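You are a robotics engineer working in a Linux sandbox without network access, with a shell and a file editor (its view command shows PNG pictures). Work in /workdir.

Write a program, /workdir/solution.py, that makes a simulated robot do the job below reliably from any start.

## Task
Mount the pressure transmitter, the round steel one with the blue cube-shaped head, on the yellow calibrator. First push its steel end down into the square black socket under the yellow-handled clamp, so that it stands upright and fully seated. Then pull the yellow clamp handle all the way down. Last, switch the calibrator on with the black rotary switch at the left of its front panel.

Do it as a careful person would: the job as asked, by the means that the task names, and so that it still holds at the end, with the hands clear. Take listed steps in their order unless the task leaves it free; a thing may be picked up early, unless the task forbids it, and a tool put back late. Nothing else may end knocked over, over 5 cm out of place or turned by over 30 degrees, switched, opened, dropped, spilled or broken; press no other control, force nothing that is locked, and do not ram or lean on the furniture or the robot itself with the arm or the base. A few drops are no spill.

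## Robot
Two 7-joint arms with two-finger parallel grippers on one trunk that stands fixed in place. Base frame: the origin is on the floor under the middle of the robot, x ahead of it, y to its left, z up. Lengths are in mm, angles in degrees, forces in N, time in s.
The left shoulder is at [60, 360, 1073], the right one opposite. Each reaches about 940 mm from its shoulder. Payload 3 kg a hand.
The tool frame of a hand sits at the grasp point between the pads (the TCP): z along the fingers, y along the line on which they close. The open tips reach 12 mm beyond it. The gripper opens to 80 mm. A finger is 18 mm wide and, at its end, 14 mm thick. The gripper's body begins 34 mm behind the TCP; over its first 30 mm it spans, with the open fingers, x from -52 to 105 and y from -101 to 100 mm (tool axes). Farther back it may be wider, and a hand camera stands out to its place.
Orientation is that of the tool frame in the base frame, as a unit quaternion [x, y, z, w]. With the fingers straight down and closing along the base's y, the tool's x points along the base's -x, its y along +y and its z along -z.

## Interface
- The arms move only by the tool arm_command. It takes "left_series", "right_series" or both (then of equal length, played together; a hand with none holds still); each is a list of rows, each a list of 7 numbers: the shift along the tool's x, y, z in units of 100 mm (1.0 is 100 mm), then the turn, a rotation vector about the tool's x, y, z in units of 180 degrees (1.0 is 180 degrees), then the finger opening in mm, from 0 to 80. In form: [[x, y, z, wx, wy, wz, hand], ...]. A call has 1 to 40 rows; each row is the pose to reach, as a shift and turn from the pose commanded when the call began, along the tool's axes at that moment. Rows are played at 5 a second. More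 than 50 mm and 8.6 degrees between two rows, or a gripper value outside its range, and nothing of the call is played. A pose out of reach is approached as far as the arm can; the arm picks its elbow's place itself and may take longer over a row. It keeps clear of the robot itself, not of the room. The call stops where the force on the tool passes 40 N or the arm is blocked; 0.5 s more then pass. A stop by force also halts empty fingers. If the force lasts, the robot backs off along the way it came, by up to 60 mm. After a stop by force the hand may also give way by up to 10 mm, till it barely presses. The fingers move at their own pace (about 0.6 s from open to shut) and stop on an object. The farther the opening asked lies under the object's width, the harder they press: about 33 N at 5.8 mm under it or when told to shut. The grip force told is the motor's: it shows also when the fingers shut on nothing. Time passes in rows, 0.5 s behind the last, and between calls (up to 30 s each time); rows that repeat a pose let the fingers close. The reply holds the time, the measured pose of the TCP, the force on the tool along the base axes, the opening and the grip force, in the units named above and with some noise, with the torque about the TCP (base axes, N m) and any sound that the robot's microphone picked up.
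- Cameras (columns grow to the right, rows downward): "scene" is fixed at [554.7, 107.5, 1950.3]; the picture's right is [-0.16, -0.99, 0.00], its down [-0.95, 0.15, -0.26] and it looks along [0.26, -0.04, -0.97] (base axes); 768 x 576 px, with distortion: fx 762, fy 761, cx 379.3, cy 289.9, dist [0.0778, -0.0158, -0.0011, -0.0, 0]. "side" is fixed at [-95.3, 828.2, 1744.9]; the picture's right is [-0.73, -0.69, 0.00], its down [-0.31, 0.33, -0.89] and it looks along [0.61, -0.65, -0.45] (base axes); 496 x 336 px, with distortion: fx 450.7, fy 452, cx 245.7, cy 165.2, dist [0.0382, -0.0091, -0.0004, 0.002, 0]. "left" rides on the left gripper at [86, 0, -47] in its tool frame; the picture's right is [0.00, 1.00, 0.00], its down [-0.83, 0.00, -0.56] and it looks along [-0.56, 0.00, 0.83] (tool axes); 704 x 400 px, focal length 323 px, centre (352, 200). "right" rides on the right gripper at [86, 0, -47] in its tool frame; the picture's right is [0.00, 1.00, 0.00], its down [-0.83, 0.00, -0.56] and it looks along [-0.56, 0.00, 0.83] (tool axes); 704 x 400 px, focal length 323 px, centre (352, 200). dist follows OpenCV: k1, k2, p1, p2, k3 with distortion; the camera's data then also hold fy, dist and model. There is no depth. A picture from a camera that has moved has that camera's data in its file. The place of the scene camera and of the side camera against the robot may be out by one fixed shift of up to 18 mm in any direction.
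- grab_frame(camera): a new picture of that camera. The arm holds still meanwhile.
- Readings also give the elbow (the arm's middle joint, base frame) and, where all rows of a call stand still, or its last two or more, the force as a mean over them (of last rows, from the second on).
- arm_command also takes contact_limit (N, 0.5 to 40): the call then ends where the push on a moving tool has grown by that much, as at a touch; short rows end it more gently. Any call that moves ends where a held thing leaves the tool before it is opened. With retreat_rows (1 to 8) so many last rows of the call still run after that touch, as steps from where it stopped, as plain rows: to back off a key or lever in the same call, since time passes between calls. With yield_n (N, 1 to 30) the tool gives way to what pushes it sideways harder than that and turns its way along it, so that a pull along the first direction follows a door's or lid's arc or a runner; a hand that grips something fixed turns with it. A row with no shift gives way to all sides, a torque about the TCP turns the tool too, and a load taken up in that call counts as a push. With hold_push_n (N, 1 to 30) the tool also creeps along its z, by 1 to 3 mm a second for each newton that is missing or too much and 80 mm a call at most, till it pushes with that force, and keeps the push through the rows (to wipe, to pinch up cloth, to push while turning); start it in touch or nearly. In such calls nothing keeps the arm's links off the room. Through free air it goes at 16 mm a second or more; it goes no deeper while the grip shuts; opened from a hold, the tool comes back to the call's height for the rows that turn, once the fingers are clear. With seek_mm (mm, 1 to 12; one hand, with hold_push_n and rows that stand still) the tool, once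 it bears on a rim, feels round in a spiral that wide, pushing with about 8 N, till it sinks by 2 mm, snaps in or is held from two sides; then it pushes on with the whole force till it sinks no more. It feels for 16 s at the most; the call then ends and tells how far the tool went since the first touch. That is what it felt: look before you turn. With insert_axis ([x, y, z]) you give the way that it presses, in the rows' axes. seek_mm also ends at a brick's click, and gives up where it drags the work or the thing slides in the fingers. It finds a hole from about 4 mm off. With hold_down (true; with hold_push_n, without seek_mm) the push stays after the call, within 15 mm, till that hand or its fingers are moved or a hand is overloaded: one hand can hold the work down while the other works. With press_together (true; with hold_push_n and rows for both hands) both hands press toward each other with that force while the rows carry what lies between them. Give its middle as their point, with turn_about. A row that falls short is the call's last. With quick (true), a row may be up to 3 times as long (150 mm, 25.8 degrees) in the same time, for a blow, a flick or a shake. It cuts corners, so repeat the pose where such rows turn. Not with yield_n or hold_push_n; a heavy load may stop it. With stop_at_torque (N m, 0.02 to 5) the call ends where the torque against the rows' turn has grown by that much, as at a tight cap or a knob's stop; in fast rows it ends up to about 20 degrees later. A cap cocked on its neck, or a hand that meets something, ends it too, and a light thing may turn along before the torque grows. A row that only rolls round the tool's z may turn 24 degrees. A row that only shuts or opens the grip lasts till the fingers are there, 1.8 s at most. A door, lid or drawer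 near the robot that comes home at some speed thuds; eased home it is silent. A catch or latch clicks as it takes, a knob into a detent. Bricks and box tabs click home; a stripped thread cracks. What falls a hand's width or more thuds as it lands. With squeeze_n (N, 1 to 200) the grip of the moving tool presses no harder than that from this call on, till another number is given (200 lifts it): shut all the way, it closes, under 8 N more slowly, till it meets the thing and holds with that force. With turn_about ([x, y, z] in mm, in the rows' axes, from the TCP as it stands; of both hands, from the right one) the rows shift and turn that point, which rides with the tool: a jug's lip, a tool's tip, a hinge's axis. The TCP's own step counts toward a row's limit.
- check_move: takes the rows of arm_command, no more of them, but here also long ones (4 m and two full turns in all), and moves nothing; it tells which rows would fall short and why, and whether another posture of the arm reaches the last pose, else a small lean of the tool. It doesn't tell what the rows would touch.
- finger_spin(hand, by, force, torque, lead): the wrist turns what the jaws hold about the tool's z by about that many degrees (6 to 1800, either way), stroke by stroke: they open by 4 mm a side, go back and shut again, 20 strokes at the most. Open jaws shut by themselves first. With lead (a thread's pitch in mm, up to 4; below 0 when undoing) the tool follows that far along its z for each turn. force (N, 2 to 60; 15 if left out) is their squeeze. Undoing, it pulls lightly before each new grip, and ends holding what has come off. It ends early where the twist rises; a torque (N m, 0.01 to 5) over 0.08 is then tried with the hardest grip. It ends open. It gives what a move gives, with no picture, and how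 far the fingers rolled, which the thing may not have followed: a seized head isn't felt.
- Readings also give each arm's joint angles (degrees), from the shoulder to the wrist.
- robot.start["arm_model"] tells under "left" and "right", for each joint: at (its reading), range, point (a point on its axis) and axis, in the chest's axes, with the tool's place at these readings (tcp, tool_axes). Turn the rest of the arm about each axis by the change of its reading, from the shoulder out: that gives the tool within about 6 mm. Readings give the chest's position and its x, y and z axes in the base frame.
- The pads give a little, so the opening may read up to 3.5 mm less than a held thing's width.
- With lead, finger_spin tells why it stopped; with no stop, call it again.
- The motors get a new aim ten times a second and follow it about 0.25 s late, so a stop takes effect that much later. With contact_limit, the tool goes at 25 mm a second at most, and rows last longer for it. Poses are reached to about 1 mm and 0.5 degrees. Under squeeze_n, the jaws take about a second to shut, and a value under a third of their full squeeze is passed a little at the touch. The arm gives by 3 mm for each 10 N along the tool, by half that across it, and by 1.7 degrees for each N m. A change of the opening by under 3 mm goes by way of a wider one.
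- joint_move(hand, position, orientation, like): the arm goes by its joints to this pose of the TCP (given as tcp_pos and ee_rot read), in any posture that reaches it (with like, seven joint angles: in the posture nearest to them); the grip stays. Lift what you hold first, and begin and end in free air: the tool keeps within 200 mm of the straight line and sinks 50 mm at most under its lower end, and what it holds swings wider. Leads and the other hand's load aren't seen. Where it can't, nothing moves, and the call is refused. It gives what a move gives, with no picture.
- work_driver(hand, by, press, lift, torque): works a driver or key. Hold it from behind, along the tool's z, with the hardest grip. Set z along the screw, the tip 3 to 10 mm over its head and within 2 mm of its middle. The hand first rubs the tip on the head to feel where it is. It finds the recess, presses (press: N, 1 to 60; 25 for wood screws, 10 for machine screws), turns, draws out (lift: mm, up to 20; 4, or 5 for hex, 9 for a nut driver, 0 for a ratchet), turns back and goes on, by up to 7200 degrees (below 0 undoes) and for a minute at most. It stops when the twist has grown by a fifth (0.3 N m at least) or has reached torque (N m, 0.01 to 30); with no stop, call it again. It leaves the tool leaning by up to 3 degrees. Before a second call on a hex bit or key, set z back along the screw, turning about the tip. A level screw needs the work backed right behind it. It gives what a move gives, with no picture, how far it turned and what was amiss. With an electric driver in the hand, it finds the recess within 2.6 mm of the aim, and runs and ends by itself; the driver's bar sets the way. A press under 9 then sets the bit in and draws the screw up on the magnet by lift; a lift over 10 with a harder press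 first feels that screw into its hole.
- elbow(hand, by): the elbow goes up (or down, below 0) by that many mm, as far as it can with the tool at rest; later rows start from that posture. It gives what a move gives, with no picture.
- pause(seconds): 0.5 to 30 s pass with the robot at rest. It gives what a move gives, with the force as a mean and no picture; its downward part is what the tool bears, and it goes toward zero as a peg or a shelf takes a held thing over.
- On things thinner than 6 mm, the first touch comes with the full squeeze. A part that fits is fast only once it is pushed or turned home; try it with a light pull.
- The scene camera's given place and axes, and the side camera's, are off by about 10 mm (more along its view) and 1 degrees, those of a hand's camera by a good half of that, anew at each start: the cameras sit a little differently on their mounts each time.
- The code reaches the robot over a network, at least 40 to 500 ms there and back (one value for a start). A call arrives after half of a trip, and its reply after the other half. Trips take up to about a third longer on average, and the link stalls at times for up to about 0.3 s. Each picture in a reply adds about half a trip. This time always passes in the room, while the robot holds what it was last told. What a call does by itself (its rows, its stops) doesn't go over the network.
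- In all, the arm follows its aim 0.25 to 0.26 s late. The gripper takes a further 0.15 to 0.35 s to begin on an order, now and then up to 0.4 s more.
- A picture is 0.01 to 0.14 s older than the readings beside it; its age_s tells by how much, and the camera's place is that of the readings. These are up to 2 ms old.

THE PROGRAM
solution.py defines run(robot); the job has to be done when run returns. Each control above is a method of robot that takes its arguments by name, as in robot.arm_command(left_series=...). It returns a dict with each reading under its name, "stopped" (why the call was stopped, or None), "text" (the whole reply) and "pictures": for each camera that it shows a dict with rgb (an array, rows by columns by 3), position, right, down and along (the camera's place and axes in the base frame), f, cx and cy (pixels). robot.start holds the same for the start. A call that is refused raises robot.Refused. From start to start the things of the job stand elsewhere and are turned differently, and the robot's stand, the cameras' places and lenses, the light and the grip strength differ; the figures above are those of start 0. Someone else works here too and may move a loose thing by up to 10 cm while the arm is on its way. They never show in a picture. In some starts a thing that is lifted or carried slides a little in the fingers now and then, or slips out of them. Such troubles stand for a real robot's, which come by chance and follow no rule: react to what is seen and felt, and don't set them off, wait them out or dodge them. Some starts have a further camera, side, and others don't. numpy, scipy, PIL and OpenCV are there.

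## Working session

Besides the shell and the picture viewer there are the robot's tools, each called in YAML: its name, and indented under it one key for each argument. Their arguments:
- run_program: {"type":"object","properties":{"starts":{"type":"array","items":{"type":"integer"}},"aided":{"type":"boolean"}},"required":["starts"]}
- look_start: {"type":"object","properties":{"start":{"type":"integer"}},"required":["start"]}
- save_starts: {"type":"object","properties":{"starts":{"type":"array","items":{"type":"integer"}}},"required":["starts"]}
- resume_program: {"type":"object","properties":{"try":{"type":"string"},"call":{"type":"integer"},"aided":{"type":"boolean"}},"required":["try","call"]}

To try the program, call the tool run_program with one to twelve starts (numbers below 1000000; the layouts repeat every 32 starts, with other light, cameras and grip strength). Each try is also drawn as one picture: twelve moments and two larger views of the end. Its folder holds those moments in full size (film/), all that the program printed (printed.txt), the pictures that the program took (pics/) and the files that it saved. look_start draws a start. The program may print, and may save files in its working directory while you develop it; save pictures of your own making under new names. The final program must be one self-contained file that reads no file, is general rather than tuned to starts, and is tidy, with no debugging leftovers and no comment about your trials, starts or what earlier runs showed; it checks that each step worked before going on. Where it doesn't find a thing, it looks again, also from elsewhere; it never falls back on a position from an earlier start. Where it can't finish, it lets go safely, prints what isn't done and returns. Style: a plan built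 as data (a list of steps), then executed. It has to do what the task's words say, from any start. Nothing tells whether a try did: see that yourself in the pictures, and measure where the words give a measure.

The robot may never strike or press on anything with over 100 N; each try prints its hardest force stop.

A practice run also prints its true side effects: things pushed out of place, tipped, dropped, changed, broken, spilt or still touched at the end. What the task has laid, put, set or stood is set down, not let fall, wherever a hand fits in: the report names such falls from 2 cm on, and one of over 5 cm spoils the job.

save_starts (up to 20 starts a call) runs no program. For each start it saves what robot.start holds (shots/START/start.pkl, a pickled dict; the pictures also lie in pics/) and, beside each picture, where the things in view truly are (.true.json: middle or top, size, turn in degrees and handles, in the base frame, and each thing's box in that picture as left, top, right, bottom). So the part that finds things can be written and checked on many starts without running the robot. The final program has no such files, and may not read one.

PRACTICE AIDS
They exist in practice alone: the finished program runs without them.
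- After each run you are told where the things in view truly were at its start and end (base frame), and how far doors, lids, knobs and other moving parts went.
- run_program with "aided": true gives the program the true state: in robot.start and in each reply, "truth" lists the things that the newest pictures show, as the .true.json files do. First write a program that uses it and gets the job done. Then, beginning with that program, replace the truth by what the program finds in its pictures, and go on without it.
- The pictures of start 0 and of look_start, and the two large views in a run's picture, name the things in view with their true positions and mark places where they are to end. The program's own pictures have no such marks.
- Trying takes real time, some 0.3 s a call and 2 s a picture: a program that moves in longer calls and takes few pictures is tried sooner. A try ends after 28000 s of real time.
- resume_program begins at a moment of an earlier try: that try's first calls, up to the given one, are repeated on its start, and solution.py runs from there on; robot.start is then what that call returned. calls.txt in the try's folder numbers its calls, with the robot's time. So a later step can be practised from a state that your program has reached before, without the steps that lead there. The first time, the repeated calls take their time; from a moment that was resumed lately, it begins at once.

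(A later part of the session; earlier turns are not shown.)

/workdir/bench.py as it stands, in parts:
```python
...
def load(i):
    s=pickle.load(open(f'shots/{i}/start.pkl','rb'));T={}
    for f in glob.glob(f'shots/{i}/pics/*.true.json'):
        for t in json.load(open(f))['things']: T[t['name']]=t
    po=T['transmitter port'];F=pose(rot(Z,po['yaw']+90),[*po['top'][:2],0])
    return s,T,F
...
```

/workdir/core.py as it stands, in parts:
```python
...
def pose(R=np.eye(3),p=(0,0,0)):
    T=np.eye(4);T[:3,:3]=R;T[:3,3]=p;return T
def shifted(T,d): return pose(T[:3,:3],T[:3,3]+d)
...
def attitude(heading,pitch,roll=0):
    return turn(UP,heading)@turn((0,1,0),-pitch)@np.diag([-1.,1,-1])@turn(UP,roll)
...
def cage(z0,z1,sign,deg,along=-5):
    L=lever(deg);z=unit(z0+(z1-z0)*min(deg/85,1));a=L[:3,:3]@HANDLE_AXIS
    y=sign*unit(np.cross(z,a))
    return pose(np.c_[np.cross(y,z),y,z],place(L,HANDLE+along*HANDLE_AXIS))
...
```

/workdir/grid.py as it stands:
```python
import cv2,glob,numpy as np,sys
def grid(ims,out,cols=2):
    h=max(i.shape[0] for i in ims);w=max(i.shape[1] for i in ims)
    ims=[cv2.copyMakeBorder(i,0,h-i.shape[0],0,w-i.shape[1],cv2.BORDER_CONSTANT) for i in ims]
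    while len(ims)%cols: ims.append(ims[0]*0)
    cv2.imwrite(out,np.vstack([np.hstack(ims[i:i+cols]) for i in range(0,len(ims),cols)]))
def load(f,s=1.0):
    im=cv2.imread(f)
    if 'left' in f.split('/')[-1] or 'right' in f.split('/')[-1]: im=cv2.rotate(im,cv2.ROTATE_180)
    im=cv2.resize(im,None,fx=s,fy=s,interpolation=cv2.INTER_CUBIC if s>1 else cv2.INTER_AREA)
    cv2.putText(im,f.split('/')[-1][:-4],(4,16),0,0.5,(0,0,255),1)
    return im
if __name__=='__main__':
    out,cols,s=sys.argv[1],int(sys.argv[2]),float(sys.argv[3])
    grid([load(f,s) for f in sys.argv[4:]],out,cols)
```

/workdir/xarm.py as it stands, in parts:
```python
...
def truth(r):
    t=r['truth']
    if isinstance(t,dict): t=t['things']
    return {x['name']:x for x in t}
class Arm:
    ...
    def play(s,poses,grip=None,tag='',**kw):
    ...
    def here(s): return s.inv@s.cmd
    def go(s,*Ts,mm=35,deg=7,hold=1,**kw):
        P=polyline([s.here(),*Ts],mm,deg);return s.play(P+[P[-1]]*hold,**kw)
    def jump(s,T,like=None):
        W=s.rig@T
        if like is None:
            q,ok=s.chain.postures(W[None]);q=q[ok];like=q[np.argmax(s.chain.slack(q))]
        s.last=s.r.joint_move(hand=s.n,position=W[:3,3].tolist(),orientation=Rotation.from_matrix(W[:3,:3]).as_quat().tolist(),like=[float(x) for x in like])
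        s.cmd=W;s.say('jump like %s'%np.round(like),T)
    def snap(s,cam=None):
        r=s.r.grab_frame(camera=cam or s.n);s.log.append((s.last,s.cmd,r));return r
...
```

View /workdir/runs/006_start31/film.png

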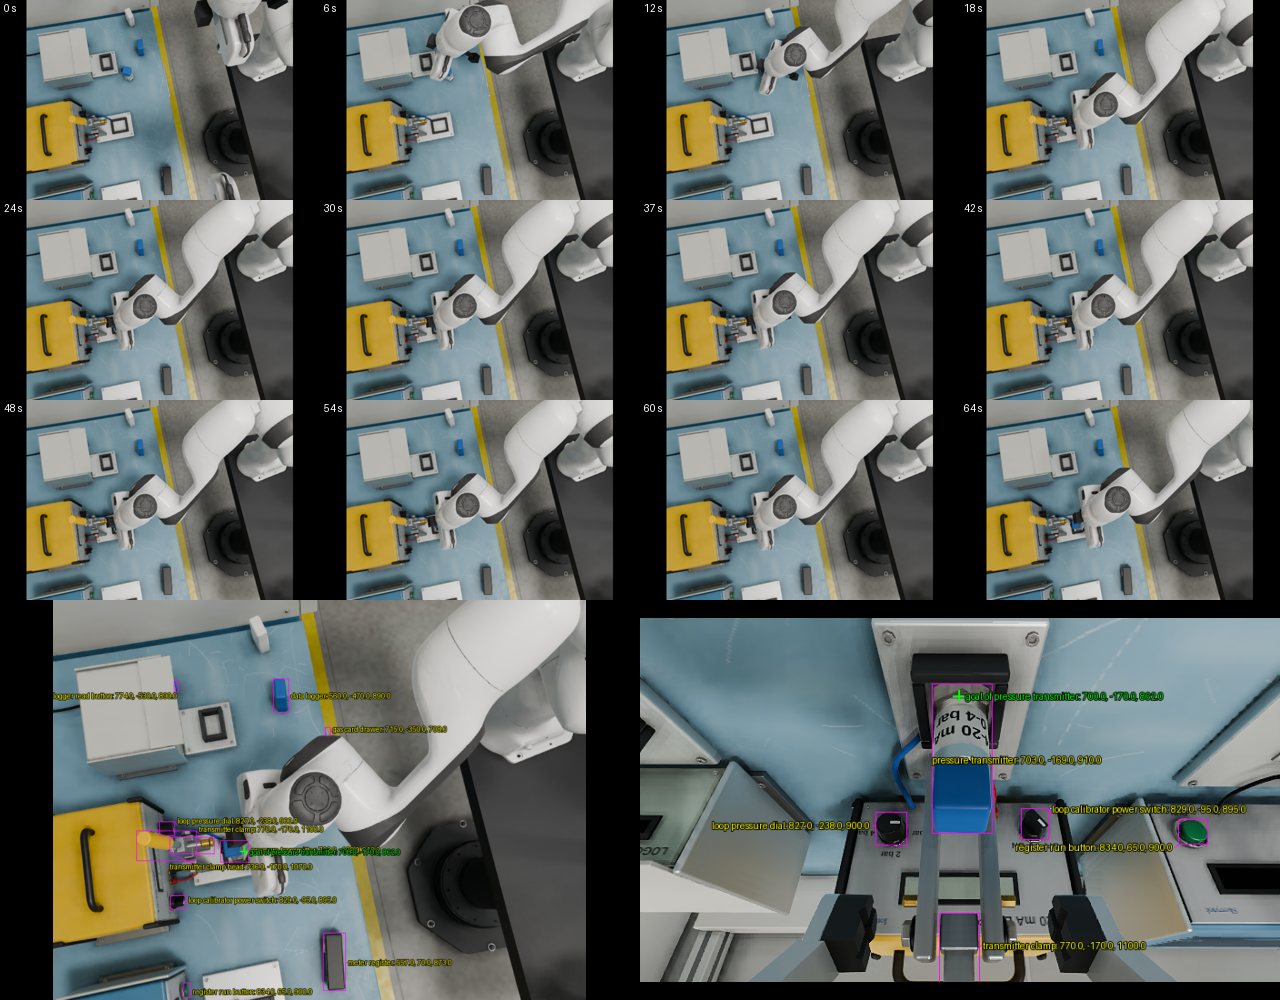

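```bash
cd /workdir; tail -8 runs/006_start31/printed.txt | cut -c1-1800; tail -8 runs/006_start31/calls.txt | cut -c1-200; cat shots/31/pics/000_scene.true.json | head -c 3000; cat lib.py; cat ba.py
```

```text
[-4.5  0.   0. ] t 51.8 p [ -4.1   0.  104.1] err [0.4 0.  0.1] [ 0.3 -0.1  0.1] F [ 3.1  0.8 -2.7] M [0.01, -0.23, 0.03] w 29.7 22.9 q [  3  21  14 118 -31  20  41] []
[-6.8  0.   0. ] t 53.6 p [ -6.6   0.3 104.1] err [0.1 0.3 0.1] [ 0.2 -0.1  0. ] F [ 4.2  0.2 -1.1] M [-0.06, -0.2, 0.03] w 29.7 22.9 q [  3  20  13 118 -31  20  42] []
[-9  0  0] t 55.5 p [ -7.6   0.5 103.7] err [ 1.4  0.5 -0.3] [ 0.2 -0.1  0. ] F [ 3.5 -0.1 -1.5] M [-0.05, -0.25, -0.01] w 29.7 23.0 q [  3  20  13 118 -31  20  42] []
back t 57.6 p [ -1.    0.3 103.5] err [-1.   0.3 -0.5] [ 0.1  0.4 -0.1] F [-0.2 -1.5 -2.3] M [-0.09, 0.03, -0.02] w 29.7 23.0 q [  3  21  14 117 -30  21  41] []
seat t 59.8 p [ 0.2  0.7 97.8] err [0.2 0.7 9.8] [ 0.   0.4 -0.1] F [-0.7  0.2  0.5] M [-0.08, 0.09, 0.02] w 29.7 22.8 q [  3  22  13 116 -31  21  42] ["stopped in row 8 (right hand): the force on the tool changed by as much as was asked; the commanded pose now lies on the row's line, as far along as the tool got"]
 t 62.3 p [ 0.1  0.7 97.8] err [-0.1  0.   0. ] [0. 0. 0.] F [-0.2  0.1  0.6] M [0.02, 0.04, -0.02] w 59.9 0.0 q [  3  22  13 116 -31  21  42] []
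 t 63.9 p [-36.4   1.2 168.3] err [-2.8  0.5 -2. ] [-0.  -0.1  0. ] F [ 0.4 -1.1  0. ] M [-0.02, -0.02, 0.0] w 59.9 0.0 q [  1  10  17 122 -23  26  36] []
{'pressure transmitter': {'name': 'pressure transmitter', 'centre': [703.0, -169.0, 910.0], 'size': [40.0, 40.0, 96.0], 'yaw': 89.0, 'tilt': 0, 'foot_top_z': [862.0, 958.0]}, 'transmitter port': {'name': 'transmitter port', 'top': [700.0, -170.0, 862.0], 'size': [41.0, 49.0], 'yaw': -90.0}, 'transmitter clamp': {'name': 'transmitter clamp', 'centre': [770.0, -170.0, 1100.0], 'handles': [[776.0, -170.0, 1184.0]], 'moves': 'turns', 'axis': [0.0, 1.0, 0.0], 'pivot': [770.0, -170.0, 1003.0], 'now': 85.0, 'shut_open': [0.0, 85.0]}, 'loop calibrator power switch': {'name': 'loop calibrator power switch', 'centre': [829.0, -95.0, 895.0], 'handles': [[823.0, -95.0, 895.0]], 'moves': 'turns', 'axis': [1.0, 0.0, 0.0], 'pivot': [840.0, -95.0, 895.0], 'now': -0.0, 'shut_open': [0.0, 70.0]}, 'transmitter clamp head': {'name': 'transmitter clamp head', 'centre': [736.0, -170.0, 1070.0], 'moves': 'slides', 'axis': [1.0, 0.0, 0.09], 'now': -0.0, 'shut_open': [0.0, 9.0]}, 'loop pressure dial': {'name': 'loop pressure dial', 'centre': [827.0, -238.0, 900.0], 'handles': [[823.0, -238.0, 900.0]], 'moves': 'turns', 'axis': [1.0, 0.0, 0.0], 'pivot': [840.0, -238.0, 900.0], 'now': -0.0, 'shut_open': [0.0, 180.0]}, 'meter register': {'name': 'meter register', 'centre': [562.0, 220.0, 873.0], 'size': [100.0, 36.0, 46.0], 'yaw': -84.0, 'tilt': 0, 'foot_top_z': [850.0, 896.0]}, 'register run button': {'name': 'register run button', 'centre': [834.0, 65.0, 900.0], 'handles': [[827.0, 65.0, 900.0]], 'moves': 'slides', 'axis': [1.0, 0.0, 0.0], 'now': -0.0, 'shut_open': [0.0, 4.0]}, 'data logger': {'name': 'data logger', 'centre': [560.0, -470.0, 890.0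], 'size': [44.0, 24.0, 80.0], 'yaw': -95.0, 'tilt': 0, 'foot_top_z': [850.0, 930.0]}, 'register drive spindle': {'name': 'register drive spindle', 'ce
37 55.6 s grab_frame
38 57.6 s arm_command
39 59.8 s arm_command
40 59.9 s grab_frame
41 62.3 s arm_command
42 62.5 s grab_frame
43 63.9 s arm_command
44 64.0 s grab_frame
{"time_s": 0.0, "things": [{"name": "pressure transmitter", "centre": [630.0, -368.0, 898.0], "size": [40.0, 40.0, 96.0], "yaw": 65.0, "tilt": 0, "foot_top_z": [850.0, 946.0], "box": [272, 190, 310, 235]}, {"name": "transmitter port", "top": [700.0, -170.0, 862.0], "size": [41.0, 49.0], "yaw": -90.0}, {"name": "transmitter clamp", "centre": [770.0, -170.0, 1100.0], "handles": [[776.0, -170.0, 1184.0]], "moves": "turns", "axis": [0.0, 1.0, 0.0], "pivot": [770.0, -170.0, 1003.0], "now": 85.0, "shut_open": [0.0, 85.0], "box": [120, 332, 206, 375]}, {"name": "loop calibrator power switch", "centre": [829.0, -95.0, 895.0], "handles": [[823.0, -95.0, 895.0]], "moves": "turns", "axis": [1.0, 0.0, 0.0], "pivot": [840.0, -95.0, 895.0], "now": -0.0, "shut_open": [0.0, 70.0], "box": [169, 425, 191, 445]}, {"name": "register clamp head", "centre": [743.0, 170.0, 1020.0], "moves": "slides", "axis": [1.0, 0.0, 0.09], "now": -0.0, "shut_open": [0.0, 9.0]}, {"name": "register clamp", "centre": [780.0, 170.0, 1050.0], "handles": [[786.0, 170.0, 1134.0]], "moves": "turns", "axis": [0.0, 1.0, 0.0], "pivot": [780.0, 170.0, 953.0], "now": 85.0, "shut_open": [0.0, 85.0]}]}import numpy as np, pickle
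from scipy.spatial.transform import Rotation as Rot
Z=np.array([0,0,1.])
def unit(v): v=np.asarray(v,float); return v/np.linalg.norm(v)
def rot(axis,deg): return Rot.from_rotvec(unit(axis)*np.radians(deg)).as_matrix()
def pose(R,p):
    T=np.eye(4);T[:3,:3]=R;T[:3,3]=p;return T
class Kin:
    def __init__(s,start,hand):
        m=start['arm_model'][hand]
        s.at=np.array(m['at']);s.rng=np.array(m['range'])
        C=np.array(start['chest axes']).T;c=np.array(start['chest position'])
        s.pt=np.array(m['point'])@C.T+c;s.ax=np.array([unit(a) for a in m['axis']])@C.T
        s.T0=pose(Rot.from_matrix(C@np.array(m['tool_axes']).T).as_matrix(),C@np.array(m['tcp'])+c)
    def fk(s,q):
        R=np.eye(3);t=np.zeros(3);P=[];A=[]
        for i in range(7):
            P.append(R@s.pt[i]+t);A.append(R@s.ax[i])
            a=np.radians(q[i]-s.at[i]);k=s.ax[i]
            K=np.array([[0,-k[2],k[1]],[k[2],0,-k[0]],[-k[1],k[0],0]])
            Ri=np.eye(3)+np.sin(a)*K+(1-np.cos(a))*K@K
            t=t+R@(s.pt[i]-Ri@s.pt[i]);R=R@Ri
        return pose(R,t)@s.T0,np.array(P),np.array(A)
    def ik(s,T,q,it=60,margin=2):
        q=np.array(q,float);lo=s.rng[:,0]+margin;hi=s.rng[:,1]-margin
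        for _ in range(it):
            F,P,A=s.fk(q)
            e=np.r_[T[:3,3]-F[:3,3],300*Rot.from_matrix(T[:3,:3]@F[:3,:3].T).as_rotvec()]
            if np.linalg.norm(e)<0.3: return q,True
            J=np.vstack([np.cross(A,F[:3,3]-P).T,300*A.T])
            free=np.ones(7,bool)
            for _ in range(3):
                Jf=J*free
                dq=np.degrees(Jf.T@np.linalg.solve(Jf@Jf.T+100*np.eye(6),e))
                bad=((q<=lo)&(dq<0))|((q>=hi)&(dq>0))
                if not bad.any(): break
                free&=~bad
            dq*=min(1,15/max(np.abs(dq).max(),1e-9))
            q=np.clip(q+dq,lo,hi)
        return q,False
class Hand:
    def __init__(s,robot,name):
        s.r=robot;s.n=name;s.last=robot.start;s.cmd=s.meas();s.grip=80.
    def meas(s):
        return pose(Rot.from_quat(s.last[s.n+'_ee_rot']).as_matrix(),s.last[s.n+'_tcp_pos'])
    def rows(s,poses,grip):
        out=[]
        for T in poses:
            D=np.linalg.inv(s.cmd)@T
            out.append([*(D[:3,3]/100),*(Rot.from_matrix(D[:3,:3]).as_rotvec()/np.pi),float(grip)])
        return [[float(x) for x in r] for r in out]
    def play(s,poses,grip=None,**kw):
        if grip is not None: s.grip=grip
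        for i in range(0,len(poses),40):
            ch=poses[i:i+40]
            s.last=s.r.arm_command(**{s.n+'_series':s.rows(ch,s.grip)},**kw)
            if s.last['stopped']:
                s.cmd=s.meas();print('STOP',s.last['stopped']);return False
            s.cmd=ch[-1]
        return True
    def line(s,A,B,mm=40,deg=8):
        rv=Rot.from_matrix(A[:3,:3].T@B[:3,:3]).as_rotvec();d=B[:3,3]-A[:3,3]
        n=max(1,int(np.ceil(max(np.linalg.norm(d)/mm,np.degrees(np.linalg.norm(rv))/deg))))
        return [pose(A[:3,:3]@Rot.from_rotvec(rv*k/n).as_matrix(),A[:3,3]+d*k/n) for k in range(1,n+1)]
    def go(s,*Ts,mm=40,deg=8,grip=None,**kw):
        P=[];A=s.cmd
        for T in Ts: P+=s.line(A,T,mm,deg);A=T
        ok=s.play(P+[P[-1]],grip,**kw)
        M=s.meas();e=M[:3,3]-Ts[-1][:3,3]
        if np.linalg.norm(e)>6 and not kw: s.cmd=M;print('SHORT',s.last['text'][-300:])
        print(s.n,'t',s.last['time'],'err',e.round(1),round(np.degrees(Rot.from_matrix(M[:3,:3].T@Ts[-1][:3,:3]).magnitude()),2),'q',s.last[s.n+'_joint angles'],'F',s.last[s.n+'_ft_force'],'w',s.last[s.n+'_gripper_width'])
        return ok
def tool(yaw,pitch,p,roll=0):
    """fingers down, pitched forward by pitch toward heading yaw"""
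    R=rot(Z,yaw)@rot([0,1,0],-pitch)@np.diag([-1.,1,-1])@rot(Z,roll)
    return pose(R,p)
CAM_P=np.array([86,0,-47.]);CAM_A=np.array([-0.5617,0,0.8273])
def lookat(target,yaw,elev,dist):
    """tool pose whose camera looks at target, heading yaw, looking down by elev"""
    pitch=(90-elev)-34.18
    T=tool(yaw,pitch,[0,0,0]);R=T[:3,:3]
    T[:3,3]=np.asarray(target)-dist*R@CAM_A-R@CAM_P
    return T
def truth(r):
    t=r['truth']
    if isinstance(t,dict): t=t['things']
    return {x['name']:x for x in t}
import pickle,cv2,numpy as np,itertools
from scipy.optimize import least_squares
from lib import *
np.set_printoptions(suppress=True,precision=2)
L=pickle.load(open('runs/004_start31/log.pkl','rb'))
P=[r['pictures']['right'] for r in L]
def cam(p,x):
    R=Rot.from_matrix(np.array([p['right'],p['down'],p['along']]).T).as_matrix()
    return R@Rot.from_rotvec(np.radians(x[3:6])).as_matrix(), p['position']+R@x[:3]
if __name__=='__main__':
    for r in []:
        p=r['pictures']['right'];T=pose(Rot.from_quat(r['right_ee_rot']).as_matrix(),r['right_tcp_pos'])
        R,c=cam(p,np.zeros(6));print(np.linalg.inv(T)@pose(R,c))
    sift=cv2.SIFT_create(contrastThreshold=0.015)
    K=[]
    for p in P:
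        g=cv2.cvtColor(p['rgb'],cv2.COLOR_RGB2GRAY)
        m=np.full(g.shape,255,np.uint8);m[295:,:235]=0;m[295:,465:]=0
        K.append(sift.detectAndCompute(g,m))
    M=[]
    def ray(p,uv): return np.c_[(uv[:,0]-p['cx'])/p['f'],(uv[:,1]-p['cy'])/p['f'],np.ones(len(uv))]
    def epi(x,i,j,a,b):
        Ri,ci=cam(P[i],x);Rj,cj=cam(P[j],x)
        da=ray(P[i],a+x[6:8])@Ri.T;db=ray(P[j],b+x[6:8])@Rj.T;t=cj-ci
        na=np.cross(t,da)@Rj;nb=np.cross(t,db)@Ri
        e=(np.cross(t,da)*db).sum(1)
        return 322.8*e/np.sqrt(na[:,0]**2+na[:,1]**2+nb[:,0]**2+nb[:,1]**2)
    for i,j in itertools.combinations(range(len(P)),2):
        mm=cv2.BFMatcher().knnMatch(K[i][1],K[j][1],k=2)
        g=[m for m,n in mm if m.distance<0.72*n.distance]
        if len(g)<5: continue
        a=np.array([K[i][0][m.queryIdx].pt for m in g]);b=np.array([K[j][0][m.trainIdx].pt for m in g])
        ok=np.abs(epi(np.zeros(8),i,j,a,b))<10
        if ok.sum()>=4: M.append((i,j,a[ok],b[ok]))
    print(sum(len(m[2]) for m in M))
    x=np.zeros(8)
    for s in (3,1,0.4):
        r=least_squares(lambda x:np.concatenate([epi(np.r_[x[:6],0.25,0.25],*m) for m in M]),x,loss='cauchy',f_scale=s);x=r.x
        print(x,np.median(np.abs(r.fun)))
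    print(np.sqrt(np.diag(np.linalg.pinv(r.jac.T@r.jac)))*0.4)
    np.save('work/he31.npy',x[:6])
```

```bash
cd /workdir; cat > solution.py <<'EOF'
import sys; sys.path.insert(0,'/workdir')
from xarm import *
def st(r):
    T=truth(r);print({k:(v.get('now'),v.get('centre'),v.get('tilt')) for k,v in T.items() if 'transmitter' in k or 'switch' in k or 'dial' in k})
def run(robot):
    s0=pickle.load(open('/workdir/shots/31/start.pkl','rb'))
    rig=pose(np.eye(3),[700,-170,850])
    robot.start.update(robot.pause(seconds=0.5));robot.start['arm_model']=s0['arm_model']
    for k in('chest axes','chest position'): robot.start[k]=s0[k]
    a=Arm(robot,'right',rig)
    a.go(shifted(a.here(),[-100,0,150]))
    z0=attitude(-45,75)[:,2];z1=attitude(-60,75)[:,2]
    C=cage(z0,z1,1,0)
    a.jump(shifted(C,-110*C[:3,2]));a.go(a.here(),grip=70,hold=3);st(a.snap())
    a.go(C,mm=20,hold=2);st(a.snap())
    a.go(C,grip=28,hold=3);st(a.snap())
    for d in range(0,90,10):
        ok=a.play([cage(z0,z1,1,d+k) for k in(2.5,5,7.5,10)],tag=f'deg {d+10}')
        st(a.snap('scene'))
        if not ok: break
    st(a.snap())
    a.go(a.here(),grip=70,hold=3);st(a.snap())
    a.go(shifted(a.here(),-100*z1));st(a.snap())
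    pickle.dump(a.log,open('log.pkl','wb'))
EOF
```

```text
(no output)
```

resume_program:
  try: "006_start31"
  call: 44
  aided: true

```text
start 31: the program ran to its end; ended at 96 s after 32 calls; force stops 0; side effects: none; picture: runs/007_start31/film.png
truly, at the start (base frame, mm): pressure transmitter middle [630.0, -368.0, 898.0], turned 65.0 degrees; transmitter port top [700.0, -170.0, 862.0], turned -90.0 degrees; transmitter clamp middle [770.0, -170.0, 1100.0], turned to 85.0 degrees (shut 0.0, open 85.0); loop calibrator power switch middle [829.0, -95.0, 895.0], turned to -0.0 degrees (shut 0.0, open 70.0); register clamp head middle [743.0, 170.0, 1020.0], slid to -0.0 (shut 0.0, open 9.0); register clamp middle [780.0, 170.0, 1050.0], turned to 85.0 degrees (shut 0.0, open 85.0)
truly, at the end (base frame, mm): pressure transmitter middle [704.0, -170.0, 910.0], turned 90.0 degrees; transmitter port top [700.0, -170.0, 862.0], turned -90.0 degrees; transmitter clamp middle [673.0, -170.0, 1011.0], turned to -0.0 degrees (shut 0.0, open 85.0); loop calibrator power switch middle [829.0, -95.0, 895.0], turned to -0.0 degrees (shut 0.0, open 70.0); transmitter clamp head middle [700.0, -170.0, 979.0], slid to 4.0 (shut 0.0, open 9.0); meter register middle [557.0, 70.0, 873.0], turned -98.0 degrees; register clamp head middle [743.0, 170.0, 1020.0], slid to -0.0 (shut 0.0, open 9.0); register drive spindle middle [742.0, 140.0, 884.0], slid to 0.0 (shut -1.0, open 17.0); loop pressure dial middle [827.0, -238.0, 900.0], turned to -0.0 degrees (shut 0.0, open 180.0); meter register middle [562.0, 220.0, 873.0], turned -84.0 degrees; register clamp middle [780.0, 170.0, 1050.0], turned to 85.0 degrees (shut 0.0, open 85.0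); register run button middle [834.0, 65.0, 900.0], slid to -0.0 (shut 0.0, open 4.0); data logger middle [560.0, -470.0, 890.0], turned -95.0 degrees; register test rig power switch middle [829.0, 235.0, 895.0], turned to -0.0 degrees (shut 0.0, open 70.0)
truly, parts that move: transmitter clamp turns from 0 (shut) to 85 (open) degrees: 85 at the start, -0 to 85 on the way, -0 at the end; loop calibrator power switch turns from 0 (shut) to 70 (open) degrees: -0 at the start, -0 to -0 on the way, -0 at the end; register clamp head slides from 0 (shut) to 9 (open) mm: -0 at the start, -0 to -0 on the way, -0 at the end; register clamp turns from 0 (shut) to 85 (open) degrees: 85 at the start, 85 to 85 on the way, 85 at the end; transmitter clamp head slides from 0 (shut) to 9 (open) mm: -0 at the start, -0 to 4 on the way, 4 at the end; logger read button slides from 0 (shut) to 4 (open) mm: -0 at the start, -0 to -0 on the way, -0 at the end; loop pressure dial turns from 0 (shut) to 180 (open) degrees: -0 at the start, -0 to -0 on the way, -0 at the end; gas card drawer slides from 0 (shut) to 420 (open) mm: 0 at the start, 0 to 0 on the way, 0 at the end
00.0], None)}
deg 80 t 88.8 p [-101.8   -0.5  188.7] err [ 0.7 -0.5  0. ] [ 0.1 -0.2 -0.1] F [ 0.8 -1.5  3.4] M [0.01, -0.02, 0.01] w 28.1 1.9 q [ 39  16   0 118 -74  86  30] []
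{'pressure transmitter': (None, [704.0, -170.0, 910.0], 0), 'transmitter port': (None, None, None), 'transmitter clamp': (6.3, [675.0, -170.0, 1022.0], None), 'loop calibrator power switch': (-0.0, [829.0, -95.0, 895.0], None), 'transmitter clamp head': (-0.0, [697.0, -170.0, 983.0], None), 'loop pressure dial': (-0.0, [827.0, -238.0, 900.0], None)}
deg 90 t 90.4 p [-103.5    1.2  167.4] err [2.6 1.2 9.2] [-0.2 -0.4  0. ] F [ 1.2 -2.1 24.4] M [-0.03, 0.17, 0.02] w 32.8 11.8 q [ 39  18   0 117 -73  86  44] ['heard: click']
{'pressure transmitter': (None, [704.0, -170.0, 910.0], 0), 'transmitter port': (None, None, None), 'transmitter clamp': (-0.0, [673.0, -170.0, 1011.0], None), 'loop calibrator power switch': (-0.0, [829.0, -95.0, 895.0], None), 'transmitter clamp head': (4.0, [700.0, -170.0, 979.0], None), 'loop pressure dial': (-0.0, [827.0, -238.0, 900.0], None)}
{'pressure transmitter': (None, [704.0, -170.0, 910.0], 0), 'transmitter port': (None, None, None), 'transmitter clamp': (-0.0, [673.0, -170.0, 1011.0], None), 'loop calibrator power switch': (-0.0, [829.0, -95.0, 895.0], None), 'transmitter clamp head': (4.0, [700.0, -170.0, 979.0], None), 'loop pressure dial': (-0.0, [827.0, -238.0, 900.0], None)}
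 t 93.9 p [-103.4    0.9  169.8] err [ 2.7  0.9 11.6] [ 0.1 -0.3  0. ] F [ 0.7 -0.1  0. ] M [-0.01, 0.03, 0.05] w 70.3 0.1 q [ 39  18   0 117 -73  86  44] []
{'pressure transmitter': (None, [704.0, -170.0, 910.0], 0), 'transmitter port': (None, None, None), 'transmitter clamp': (-0.0, [673.0, -170.0, 1011.0], None), 'loop calibrator power switch': (-0.0, [829.0, -95.0, 895.0], None), 'transmitter clamp head': (4.0, [700.0, -170.0, 979.0], None), 'loop pressure dial': (-0.0, [827.0, -238.0, 900.0], None)}
 t 95.5 p [-153.4   83.6  183.7] err [ 1.  -0.1 -0.3] [ 0.1 -0.3  0. ] F [-0.4  0.3  0. ] M [-0.03, 0.02, 0.0] w 70.3 0.1 q [ 45  20   5 112 -67  95  44] []
{'pressure transmitter': (None, [704.0, -170.0, 910.0], 0), 'transmitter port': (None, None, None), 'transmitter clamp': (-0.0, [673.0, -170.0, 1011.0], None), 'loop calibrator power switch': (-0.0, [829.0, -95.0, 895.0], None), 'transmitter clamp head': (4.0, [700.0, -170.0, 979.0], None), 'loop pressure dial': (-0.0, [827.0, -238.0, 900.0], None), 'register test rig power switch': (-0.0, [829.0, 235.0, 895.0], None)}
```

```bash
cd /workdir; grep -v '^{' runs/007_start31/printed.txt | cut -c1-260; grep '^{' runs/007_start31/printed.txt | grep -o "'transmitter clamp': ([-0-9.]*" | tr '\n' ' '; ls runs/007_start31/pics
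```

```text
 t 66.6 p [-136.4   -0.8  317.9] err [-0.6 -1.8 -0.2] [0. 0. 0.] F [ 0.2  0.1 -0.2] M [-0.01, -0.02, -0.03] w 60.0 0.0 q [  3 -17  18 130  -5  44  24] []
jump like [ 38.  17.  -1.  94. -78.  78. -78.] t 69.8 p [  0.2  74.9 357.5] err [ 0.2 -0.2 -0. ] [-0.   0.2 -0.3] F [1.2 0.  0.6] M [-0.03, 0.03, -0.04] w 60.0 0.1 q [ 37  18   1  93 -78  78 -78] []
 t 71.6 p [  0.1  74.8 357.5] err [ 0.1 -0.3 -0. ] [ 0.   0.3 -0.2] F [-0.4  0.7  0.4] M [-0.01, 0.0, -0.01] w 70.0 0.0 q [ 37  18   1  93 -78  78 -78] []
 t 73.9 p [ 75.3  -0.4 328.3] err [ 0.1 -0.4 -0.8] [ 0.   0.3 -0.2] F [-0.2  0.4  0. ] M [0.01, -0.01, 0.02] w 70.0 0.1 q [ 30  23  -3  90 -81  68 -78] []
 t 75.9 p [ 75.3  -0.3 328.4] err [ 0.1 -0.3 -0.7] [ 0.   0.3 -0.2] F [0.  0.1 0.1] M [-0.01, 0.04, 0.01] w 27.6 0.0 q [ 30  23  -3  90 -81  68 -78] []
deg 10 t 77.5 p [ 45.3   1.1 326.4] err [ 0.8  1.1 -0.9] [-0.1  0.1  0.1] F [ 4.5  4.4 -2.1] M [-0.04, 0.03, 0.03] w 29.0 2.5 q [ 31  19  -3  96 -81  70 -69] []
deg 20 t 79.0 p [ 14.8   3.  320.4] err [0.2 3.  0.2] [-0.1  0.3  0.5] F [ 2.8  4.  -1.3] M [0.01, 0.04, 0.07] w 28.8 2.0 q [ 33  16  -2 101 -80  73 -58] []
deg 30 t 80.6 p [-13.3   4.8 309.1] err [0.3 4.8 1. ] [-0.1 -0.1  0.5] F [2.8 6.  1.6] M [-0.1, 0.02, 0.05] w 28.8 3.1 q [ 34  13  -2 105 -80  76 -46] []
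deg 40 t 82.2 p [-39.7   3.3 290.8] err [-0.5  3.3 -0.4] [-0.3 -0.1  0.4] F [3.3 3.5 0.6] M [-0.03, 0.03, 0.06] w 28.7 1.9 q [ 36  12  -1 110 -79  79 -32] []
deg 50 t 83.8 p [-62.3   0.7 269.1] err [-0.7  0.7 -1. ] [ 0.  -0.2  0.1] F [2.1 2.9 2.9] M [0.02, -0.08, 0.08] w 28.1 1.5 q [ 37  11   0 113 -77  82 -17] []
deg 60 t 85.6 p [-80.6   0.4 245.2] err [-0.7  0.4 -0.3] [ 0.1 -0.2  0. ] F [1.3 2.5 2.5] M [-0.03, -0.01, 0.01] w 28.0 1.1 q [ 38  11   0 116 -76  83  -1] []
deg 70 t 87.2 p [-94.6  -0.5 218.7] err [-0.9 -0.5  0.6] [-0.  -0.1 -0.2] F [1.3 1.  2. ] M [-0.02, 0.02, -0.02] w 28.0 1.5 q [ 38  13   0 117 -75  85  14] []
deg 80 t 88.8 p [-101.8   -0.5  188.7] err [ 0.7 -0.5  0. ] [ 0.1 -0.2 -0.1] F [ 0.8 -1.5  3.4] M [0.01, -0.02, 0.01] w 28.1 1.9 q [ 39  16   0 118 -74  86  30] []
deg 90 t 90.4 p [-103.5    1.2  167.4] err [2.6 1.2 9.2] [-0.2 -0.4  0. ] F [ 1.2 -2.1 24.4] M [-0.03, 0.17, 0.02] w 32.8 11.8 q [ 39  18   0 117 -73  86  44] ['heard: click']
 t 93.9 p [-103.4    0.9  169.8] err [ 2.7  0.9 11.6] [ 0.1 -0.3  0. ] F [ 0.7 -0.1  0. ] M [-0.01, 0.03, 0.05] w 70.3 0.1 q [ 39  18   0 117 -73  86  44] []
 t 95.5 p [-153.4   83.6  183.7] err [ 1.  -0.1 -0.3] [ 0.1 -0.3  0. ] F [-0.4  0.3  0. ] M [-0.03, 0.02, 0.0] w 70.3 0.1 q [ 45  20   5 112 -67  95  44] []
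'transmitter clamp': (85.0 'transmitter clamp': (85.0 'transmitter clamp': (85.0 'transmitter clamp': (77.5 'transmitter clamp': (67.5 'transmitter clamp': (57.8 'transmitter clamp': (46.8 'transmitter clamp': (35.9 'transmitter clamp': (26.1 'transmitter clamp': (16.2 'transmitter clamp': (6.3 'transmitter clamp': (-0.0 'transmitter clamp': (-0.0 'transmitter clamp': (-0.0 'transmitter clamp': (-0.0 055_right.json
055_right.png
062_right.json
062_right.png
064_right.json
064_right.png
067_right.json
067_right.png
069_scene.json
069_scene.png
071_scene.json
071_scene.png
073_scene.json
073_scene.png
075_scene.json
075_scene.png
077_scene.json
077_scene.png
079_scene.json
079_scene.png
081_scene.json
081_scene.png
083_scene.json
083_scene.png
085_scene.json
085_scene.png
086_right.json
086_right.png
088_right.json
088_right.png
090_right.json
090_right.png
```

View /workdir/runs/007_start31/film.png

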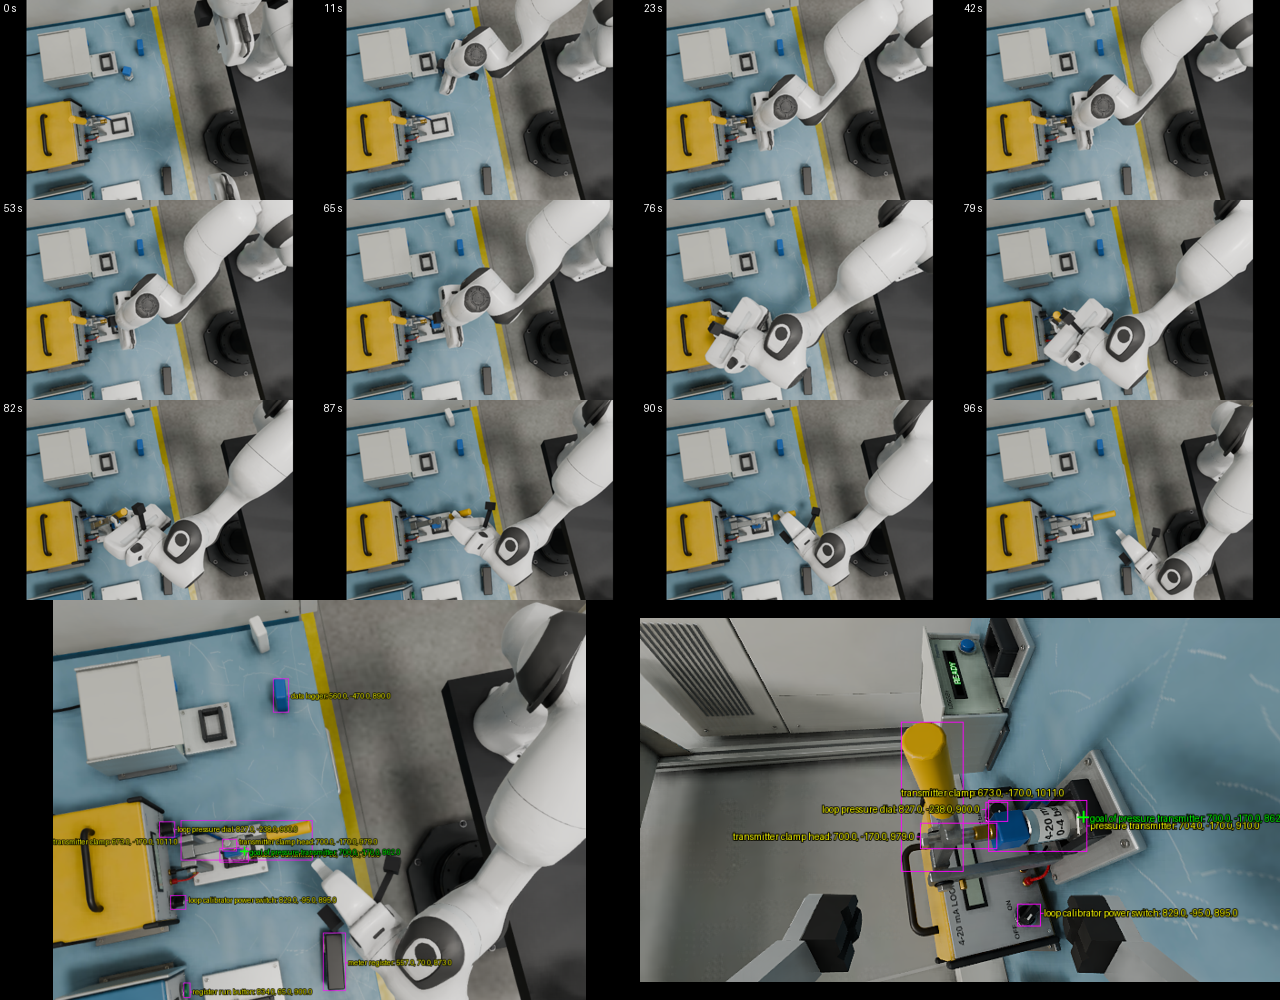

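```bash
cd /workdir; tail -2 runs/007_start31/calls.txt; cat > solution.py <<'EOF'
import sys; sys.path.insert(0,'/workdir')
from xarm import *
def st(r):
    T=truth(r);print({k:(v.get('now')) for k,v in T.items() if 'clamp' in k or 'switch' in k or 'dial' in k})
def sw(a,w,side,depth=127):
    R=attitude(*a)
    g=np.stack(np.meshgrid(np.linspace(-9,9,19),side*np.linspace(w/2,w/2+14,15),np.linspace(-9,12,22)),-1).reshape(-1,3)@R.T
    du=depth-g[:,0].max();g=g[g[:,0]+du>=117]
    ref=g[np.argmin(g@np.array([0,.82,.57]))]
    def at(v,z):
        p=np.array([0,75+v,45+z])-ref;p[0]=du;return pose(R,p)
    return at
def run(robot):
    s0=pickle.load(open('/workdir/shots/31/start.pkl','rb'))
    rig=pose(np.eye(3),[700,-170,850])
    robot.start.update(robot.pause(seconds=0.5));robot.start['arm_model']=s0['arm_model']
    for k in('chest axes','chest position'): robot.start[k]=s0[k]
    a=Arm(robot,'right',rig)
    a.go(shifted(a.here(),[-30,30,100]),grip=80)
    at=sw((-48,75,-75),80,1)
    A=at(16,4);z=A[:3,2]
    a.jump(shifted(A,-100*z+[0,0,100]));st(a.snap())
    a.go(shifted(A,-80*z),hold=2);st(a.snap())
    a.go(shifted(A,-25*z),hold=2);st(a.snap())
    a.go(A,mm=5,hold=2,contact_limit=5);st(a.snap())
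    for v,zz in((12,4),(10,4),(8,4.5),(6,5),(4,6),(2,6.5),(0,7),(-2,7.5),(-4,8)):
        ok=a.go(at(v,zz),mm=1,hold=2,tag=f'{v}');st(a.snap())
    a.go(at(6,8),mm=2);st(a.snap())
    a.go(shifted(a.here(),-80*z));st(a.snap())
    pickle.dump(a.log,open('log.pkl','wb'))
EOF
```

```text
75 95.5 s arm_command
76 95.6 s grab_frame
```

resume_program:
  try: "007_start31"
  call: 76
  aided: true

```text
start 31: the program ran to its end; ended at 126 s after 32 calls; force stops 0; side effects: none; picture: runs/008_start31/film.png
truly, at the start (base frame, mm): pressure transmitter middle [630.0, -368.0, 898.0], turned 65.0 degrees; transmitter port top [700.0, -170.0, 862.0], turned -90.0 degrees; transmitter clamp middle [770.0, -170.0, 1100.0], turned to 85.0 degrees (shut 0.0, open 85.0); loop calibrator power switch middle [829.0, -95.0, 895.0], turned to -0.0 degrees (shut 0.0, open 70.0); register clamp head middle [743.0, 170.0, 1020.0], slid to -0.0 (shut 0.0, open 9.0); register clamp middle [780.0, 170.0, 1050.0], turned to 85.0 degrees (shut 0.0, open 85.0)
truly, at the end (base frame, mm): pressure transmitter middle [704.0, -170.0, 910.0], turned 90.0 degrees; transmitter port top [700.0, -170.0, 862.0], turned -90.0 degrees; transmitter clamp middle [673.0, -170.0, 1011.0], turned to -0.0 degrees (shut 0.0, open 85.0); loop calibrator power switch middle [829.0, -95.0, 895.0], turned to 54.8 degrees (shut 0.0, open 70.0); transmitter clamp head middle [700.0, -170.0, 979.0], slid to 4.0 (shut 0.0, open 9.0); register run button middle [834.0, 65.0, 900.0], slid to -0.0 (shut 0.0, open 4.0); register drive spindle middle [742.0, 140.0, 884.0], slid to 0.0 (shut -1.0, open 17.0); register clamp head middle [743.0, 170.0, 1020.0], slid to -0.0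 (shut 0.0, open 9.0); register clamp middle [780.0, 170.0, 1050.0], turned to 85.0 degrees (shut 0.0, open 85.0); loop pressure dial middle [827.0, -238.0, 900.0], turned to -0.0 degrees (shut 0.0, open 180.0); meter register middle [557.0, 70.0, 873.0], turned -98.0 degrees; register test rig power switch middle [829.0, 235.0, 895.0], turned to -0.0 degrees (shut 0.0, open 70.0); meter register middle [562.0, 220.0, 873.0], turned -84.0 degrees; gas card drawer middle [715.0, -350.0, 708.0], slid to 0.0 (shut 0.0, open 420.0)
truly, parts that move: transmitter clamp turns from 0 (shut) to 85 (open) degrees: 85 at the start, -0 to 85 on the way, -0 at the end; loop calibrator power switch turns from 0 (shut) to 70 (open) degrees: -0 at the start, -0 to 54.8 on the way, 54.8 at the end; register clamp head slides from 0 (shut) to 9 (open) mm: -0 at the start, -0 to -0 on the way, -0 at the end; register clamp turns from 0 (shut) to 85 (open) degrees: 85 at the start, 85 to 85 on the way, 85 at the end; transmitter clamp head slides from 0 (shut) to 9 (open) mm: -0 at the start, -0 to 4 on the way, 4 at the end; loop pressure dial turns from 0 (shut) to 180 (open) degrees: -0 at the start, -0 to -0 on the way, -0 at the end; register run button slides from 0 (shut) to 4 (open) mm: -0 at the start, -0 to -0 on the way, -0 at the end; register drive spindle slides from -1 (shut) to 17 (open) mm: 0 at the start, 0 to 0 on the way, 0 at the end
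.04] w 80.2 0.1 q [ 42  54 -16  71 -70  66  45] []
{'transmitter clamp': -0.0, 'loop calibrator power switch': 9.5, 'transmitter clamp head': 4.0, 'loop pressure dial': -0.0, 'register clamp head': -0.0, 'register clamp': 85.0, 'register test rig power switch': -0.0}
2 t 117.0 p [109.1  72.5 107.6] err [-1.9  3.9  1.6] [0.9 0.4 0.4] F [-2.3  7.1  3.7] M [0.38, 0.08, 0.08] w 80.2 0.0 q [ 42  53 -16  72 -71  66  45] []
{'transmitter clamp': -0.0, 'loop calibrator power switch': 21.6, 'transmitter clamp head': 4.0, 'loop pressure dial': -0.0, 'register clamp head': -0.0, 'register clamp': 85.0, 'register test rig power switch': -0.0}
0 t 118.8 p [108.7  71.5 108.1] err [-2.3  4.9  1.6] [1.  0.3 0.2] F [-2.1  6.3  2.9] M [0.32, 0.06, 0.08] w 80.2 0.0 q [ 42  53 -16  72 -71  66  45] []
{'transmitter clamp': -0.0, 'loop calibrator power switch': 27.3, 'transmitter clamp head': 4.0, 'loop pressure dial': -0.0, 'register clamp head': -0.0, 'register clamp': 85.0, 'register test rig power switch': -0.0}
-2 t 120.5 p [108.6  68.2 109.4] err [-2.4  3.6  2.4] [0.7 0.3 0.2] F [-3.9  5.1  4.1] M [0.32, 0.19, 0.04] w 80.1 0.0 q [ 42  53 -16  72 -71  66  45] []
{'transmitter clamp': -0.0, 'loop calibrator power switch': 44.8, 'transmitter clamp head': 4.0, 'loop pressure dial': -0.0, 'register clamp head': -0.0, 'register clamp': 85.0, 'register test rig power switch': -0.0}
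-4 t 122.3 p [108.6  66.4 109.6] err [-2.4  3.8  2.1] [0.7 0.3 0. ] F [-4.2  4.5  2.4] M [0.24, 0.19, 0.05] w 80.1 0.0 q [ 42  53 -17  73 -71  66  45] []
{'transmitter clamp': -0.0, 'loop calibrator power switch': 54.6, 'transmitter clamp head': 4.0, 'loop pressure dial': -0.0, 'register clamp head': -0.0, 'register clamp': 85.0, 'register test rig power switch': -0.0}
 t 124.3 p [110.9  71.2 108. ] err [-0.1 -1.4  0.5] [-0.   0.1 -0.2] F [ 0.6  0.2 -0.5] M [0.0, 0.0, 0.02] w 80.1 0.1 q [ 42  54 -17  70 -71  67  44] []
{'transmitter clamp': -0.0, 'loop calibrator power switch': 54.8, 'transmitter clamp head': 4.0, 'loop pressure dial': -0.0, 'register clamp head': -0.0, 'register clamp': 85.0, 'register test rig power switch': -0.0}
 t 125.8 p [ 59.2 131.9 129.4] err [-0.1  1.9  1.2] [-0.1  0.1 -0.2] F [-0.6 -0.4  0.2] M [0.01, -0.02, -0.04] w 80.1 0.0 q [ 48  50 -15  74 -69  73  45] []
{'transmitter clamp': -0.0, 'loop calibrator power switch': 54.8, 'transmitter clamp head': 4.0, 'register clamp head': -0.0, 'register clamp': 85.0, 'loop pressure dial': -0.0, 'register test rig power switch': -0.0}
```

```bash
cd /workdir; cat runs/008_start31/printed.txt | sed "s/'transmitter clamp[^,]*,//g" | cut -c1-260; ls runs/008_start31/pics/*.png
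```

```text
 t 98.3 p [-183.4  112.   284.4] err [-0.3 -0.9  0. ] [0.1 0.4 0.2] F [ 0.3  0.  -0.2] M [0.02, 0.0, 0.02] w 80.2 0.1 q [ 50  13   5 107 -64 103  35] []
jump like [ 50.  44. -14.  72. -68.  78.  37.] t 100.2 p [ 46.3 153.9 229.1] err [-0.1 -0.5 -0.3] [ 0.2  0.2 -0.3] F [1.1 0.6 0. ] M [-0.02, 0.0, -0.01] w 80.2 0.0 q [ 50  44 -14  72 -68  78  37] []
{ 'loop calibrator power switch': -0.0,  'register clamp': 85.0, 'register clamp head': -0.0, 'loop pressure dial': -0.0, 'register test rig power switch': -0.0}
 t 102.2 p [ 57.9 140.9 124.5] err [-1.4  0.9  0.3] [ 0.2  0.2 -0.1] F [-0.1  0.7  1. ] M [0.01, 0.02, 0.0] w 80.2 0.1 q [ 48  52 -14  72 -69  74  45] []
{ 'loop calibrator power switch': -0.0,  'register clamp head': -0.0, 'register clamp': 85.0, 'loop pressure dial': -0.0, 'register test rig power switch': -0.0}
 t 103.7 p [ 93.3  99.9 110.8] err [-1.6 -0.7  0.8] [ 0.2  0.2 -0.1] F [0.6 0.1 0.2] M [-0.03, -0.02, 0.03] w 80.2 0.0 q [ 44  54 -16  70 -70  69  44] []
{ 'loop calibrator power switch': -0.0,  'loop pressure dial': -0.0, 'register clamp head': -0.0, 'register clamp': 85.0, 'register test rig power switch': -0.0}
 t 106.1 p [110.1  82.4 104.4] err [-0.9 -0.2  0.9] [ 0.2  0.2 -0.1] F [ 0.5  0.1 -0.4] M [-0.01, 0.0, 0.01] w 80.2 0.0 q [ 42  56 -16  69 -70  67  44] []
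{ 'loop calibrator power switch': -0.0,  'loop pressure dial': -0.0, 'register clamp head': -0.0, 'register clamp': 85.0, 'register test rig power switch': -0.0}
12 t 108.3 p [109.5  78.7 104. ] err [-1.5  0.1  0.5] [ 0.4  0.2 -0. ] F [-0.8  1.8  0.8] M [0.03, -0.01, 0.01] w 80.1 0.0 q [ 42  55 -16  70 -70  67  44] []
{ 'loop calibrator power switch': 0.0,  'loop pressure dial': -0.0, 'register clamp head': -0.0, 'register clamp': 85.0, 'register test rig power switch': -0.0}
10 t 109.9 p [109.8  78.2 104. ] err [-1.2  1.6  0.5] [0.5 0.3 0.1] F [-1.2  3.  -0.8] M [0.18, -0.01, 0.02] w 80.2 0.0 q [ 42  55 -16  70 -70  67  44] []
{ 'loop calibrator power switch': 0.0,  'loop pressure dial': -0.0, 'register clamp head': -0.0, 'register clamp': 85.0, 'register test rig power switch': -0.0}
8 t 111.6 p [109.8  77.9 104.2] err [-1.2  3.3  0.2] [0.5 0.3 0.1] F [-0.1  4.4  0.3] M [0.16, 0.02, 0.02] w 80.2 0.0 q [ 42  55 -16  70 -70  66  44] []
{ 'loop calibrator power switch': 0.1,  'loop pressure dial': -0.0, 'register clamp head': -0.0, 'register clamp': 85.0, 'register test rig power switch': -0.0}
6 t 113.4 p [109.6  76.4 104.7] err [-1.4  3.8  0.2] [0.9 0.3 0.2] F [-0.2  5.2 -0.2] M [0.3, 0.06, 0.06] w 80.2 0.0 q [ 42  54 -16  70 -70  66  45] []
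{ 'loop calibrator power switch': 2.5,  'loop pressure dial': -0.0, 'register clamp head': -0.0, 'register clamp': 85.0, 'register test rig power switch': -0.0}
4 t 115.2 p [109.2  75.1 106.1] err [-1.8  4.5  0.6] [0.9 0.3 0.2] F [-1.5  5.3  0.9] M [0.34, 0.05, 0.04] w 80.2 0.1 q [ 42  54 -16  71 -70  66  45] []
{ 'loop calibrator power switch': 9.5,  'loop pressure dial': -0.0, 'register clamp head': -0.0, 'register clamp': 85.0, 'register test rig power switch': -0.0}
2 t 117.0 p [109.1  72.5 107.6] err [-1.9  3.9  1.6] [0.9 0.4 0.4] F [-2.3  7.1  3.7] M [0.38, 0.08, 0.08] w 80.2 0.0 q [ 42  53 -16  72 -71  66  45] []
{ 'loop calibrator power switch': 21.6,  'loop pressure dial': -0.0, 'register clamp head': -0.0, 'register clamp': 85.0, 'register test rig power switch': -0.0}
0 t 118.8 p [108.7  71.5 108.1] err [-2.3  4.9  1.6] [1.  0.3 0.2] F [-2.1  6.3  2.9] M [0.32, 0.06, 0.08] w 80.2 0.0 q [ 42  53 -16  72 -71  66  45] []
{ 'loop calibrator power switch': 27.3,  'loop pressure dial': -0.0, 'register clamp head': -0.0, 'register clamp': 85.0, 'register test rig power switch': -0.0}
-2 t 120.5 p [108.6  68.2 109.4] err [-2.4  3.6  2.4] [0.7 0.3 0.2] F [-3.9  5.1  4.1] M [0.32, 0.19, 0.04] w 80.1 0.0 q [ 42  53 -16  72 -71  66  45] []
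{ 'loop calibrator power switch': 44.8,  'loop pressure dial': -0.0, 'register clamp head': -0.0, 'register clamp': 85.0, 'register test rig power switch': -0.0}
-4 t 122.3 p [108.6  66.4 109.6] err [-2.4  3.8  2.1] [0.7 0.3 0. ] F [-4.2  4.5  2.4] M [0.24, 0.19, 0.05] w 80.1 0.0 q [ 42  53 -17  73 -71  66  45] []
{ 'loop calibrator power switch': 54.6,  'loop pressure dial': -0.0, 'register clamp head': -0.0, 'register clamp': 85.0, 'register test rig power switch': -0.0}
 t 124.3 p [110.9  71.2 108. ] err [-0.1 -1.4  0.5] [-0.   0.1 -0.2] F [ 0.6  0.2 -0.5] M [0.0, 0.0, 0.02] w 80.1 0.1 q [ 42  54 -17  70 -71  67  44] []
{ 'loop calibrator power switch': 54.8,  'loop pressure dial': -0.0, 'register clamp head': -0.0, 'register clamp': 85.0, 'register test rig power switch': -0.0}
 t 125.8 p [ 59.2 131.9 129.4] err [-0.1  1.9  1.2] [-0.1  0.1 -0.2] F [-0.6 -0.4  0.2] M [0.01, -0.02, -0.04] w 80.1 0.0 q [ 48  50 -15  74 -69  73  45] []
{ 'loop calibrator power switch': 54.8,  'register clamp head': -0.0, 'register clamp': 85.0, 'loop pressure dial': -0.0, 'register test rig power switch': -0.0}
runs/008_start31/pics/094_right.png
runs/008_start31/pics/099_right.png
runs/008_start31/pics/101_right.png
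runs/008_start31/pics/103_right.png
runs/008_start31/pics/106_right.png
runs/008_start31/pics/108_right.png
runs/008_start31/pics/110_right.png
runs/008_start31/pics/112_right.png
runs/008_start31/pics/115_right.png
runs/008_start31/pics/117_right.png
runs/008_start31/pics/119_right.png
runs/008_start31/pics/121_right.png
runs/008_start31/pics/124_right.png
runs/008_start31/pics/126_right.png
runs/008_start31/pics/128_right.png
runs/008_start31/pics/130_right.png
```

```bash
cd /workdir; P=runs/008_start31/pics; python3 grid.py work/a.png 2 1 $P/094_right.png $P/099_right.png $P/101_right.png $P/103_right.png $P/126_right.png $P/130_right.png
```

```text
(no output)
```

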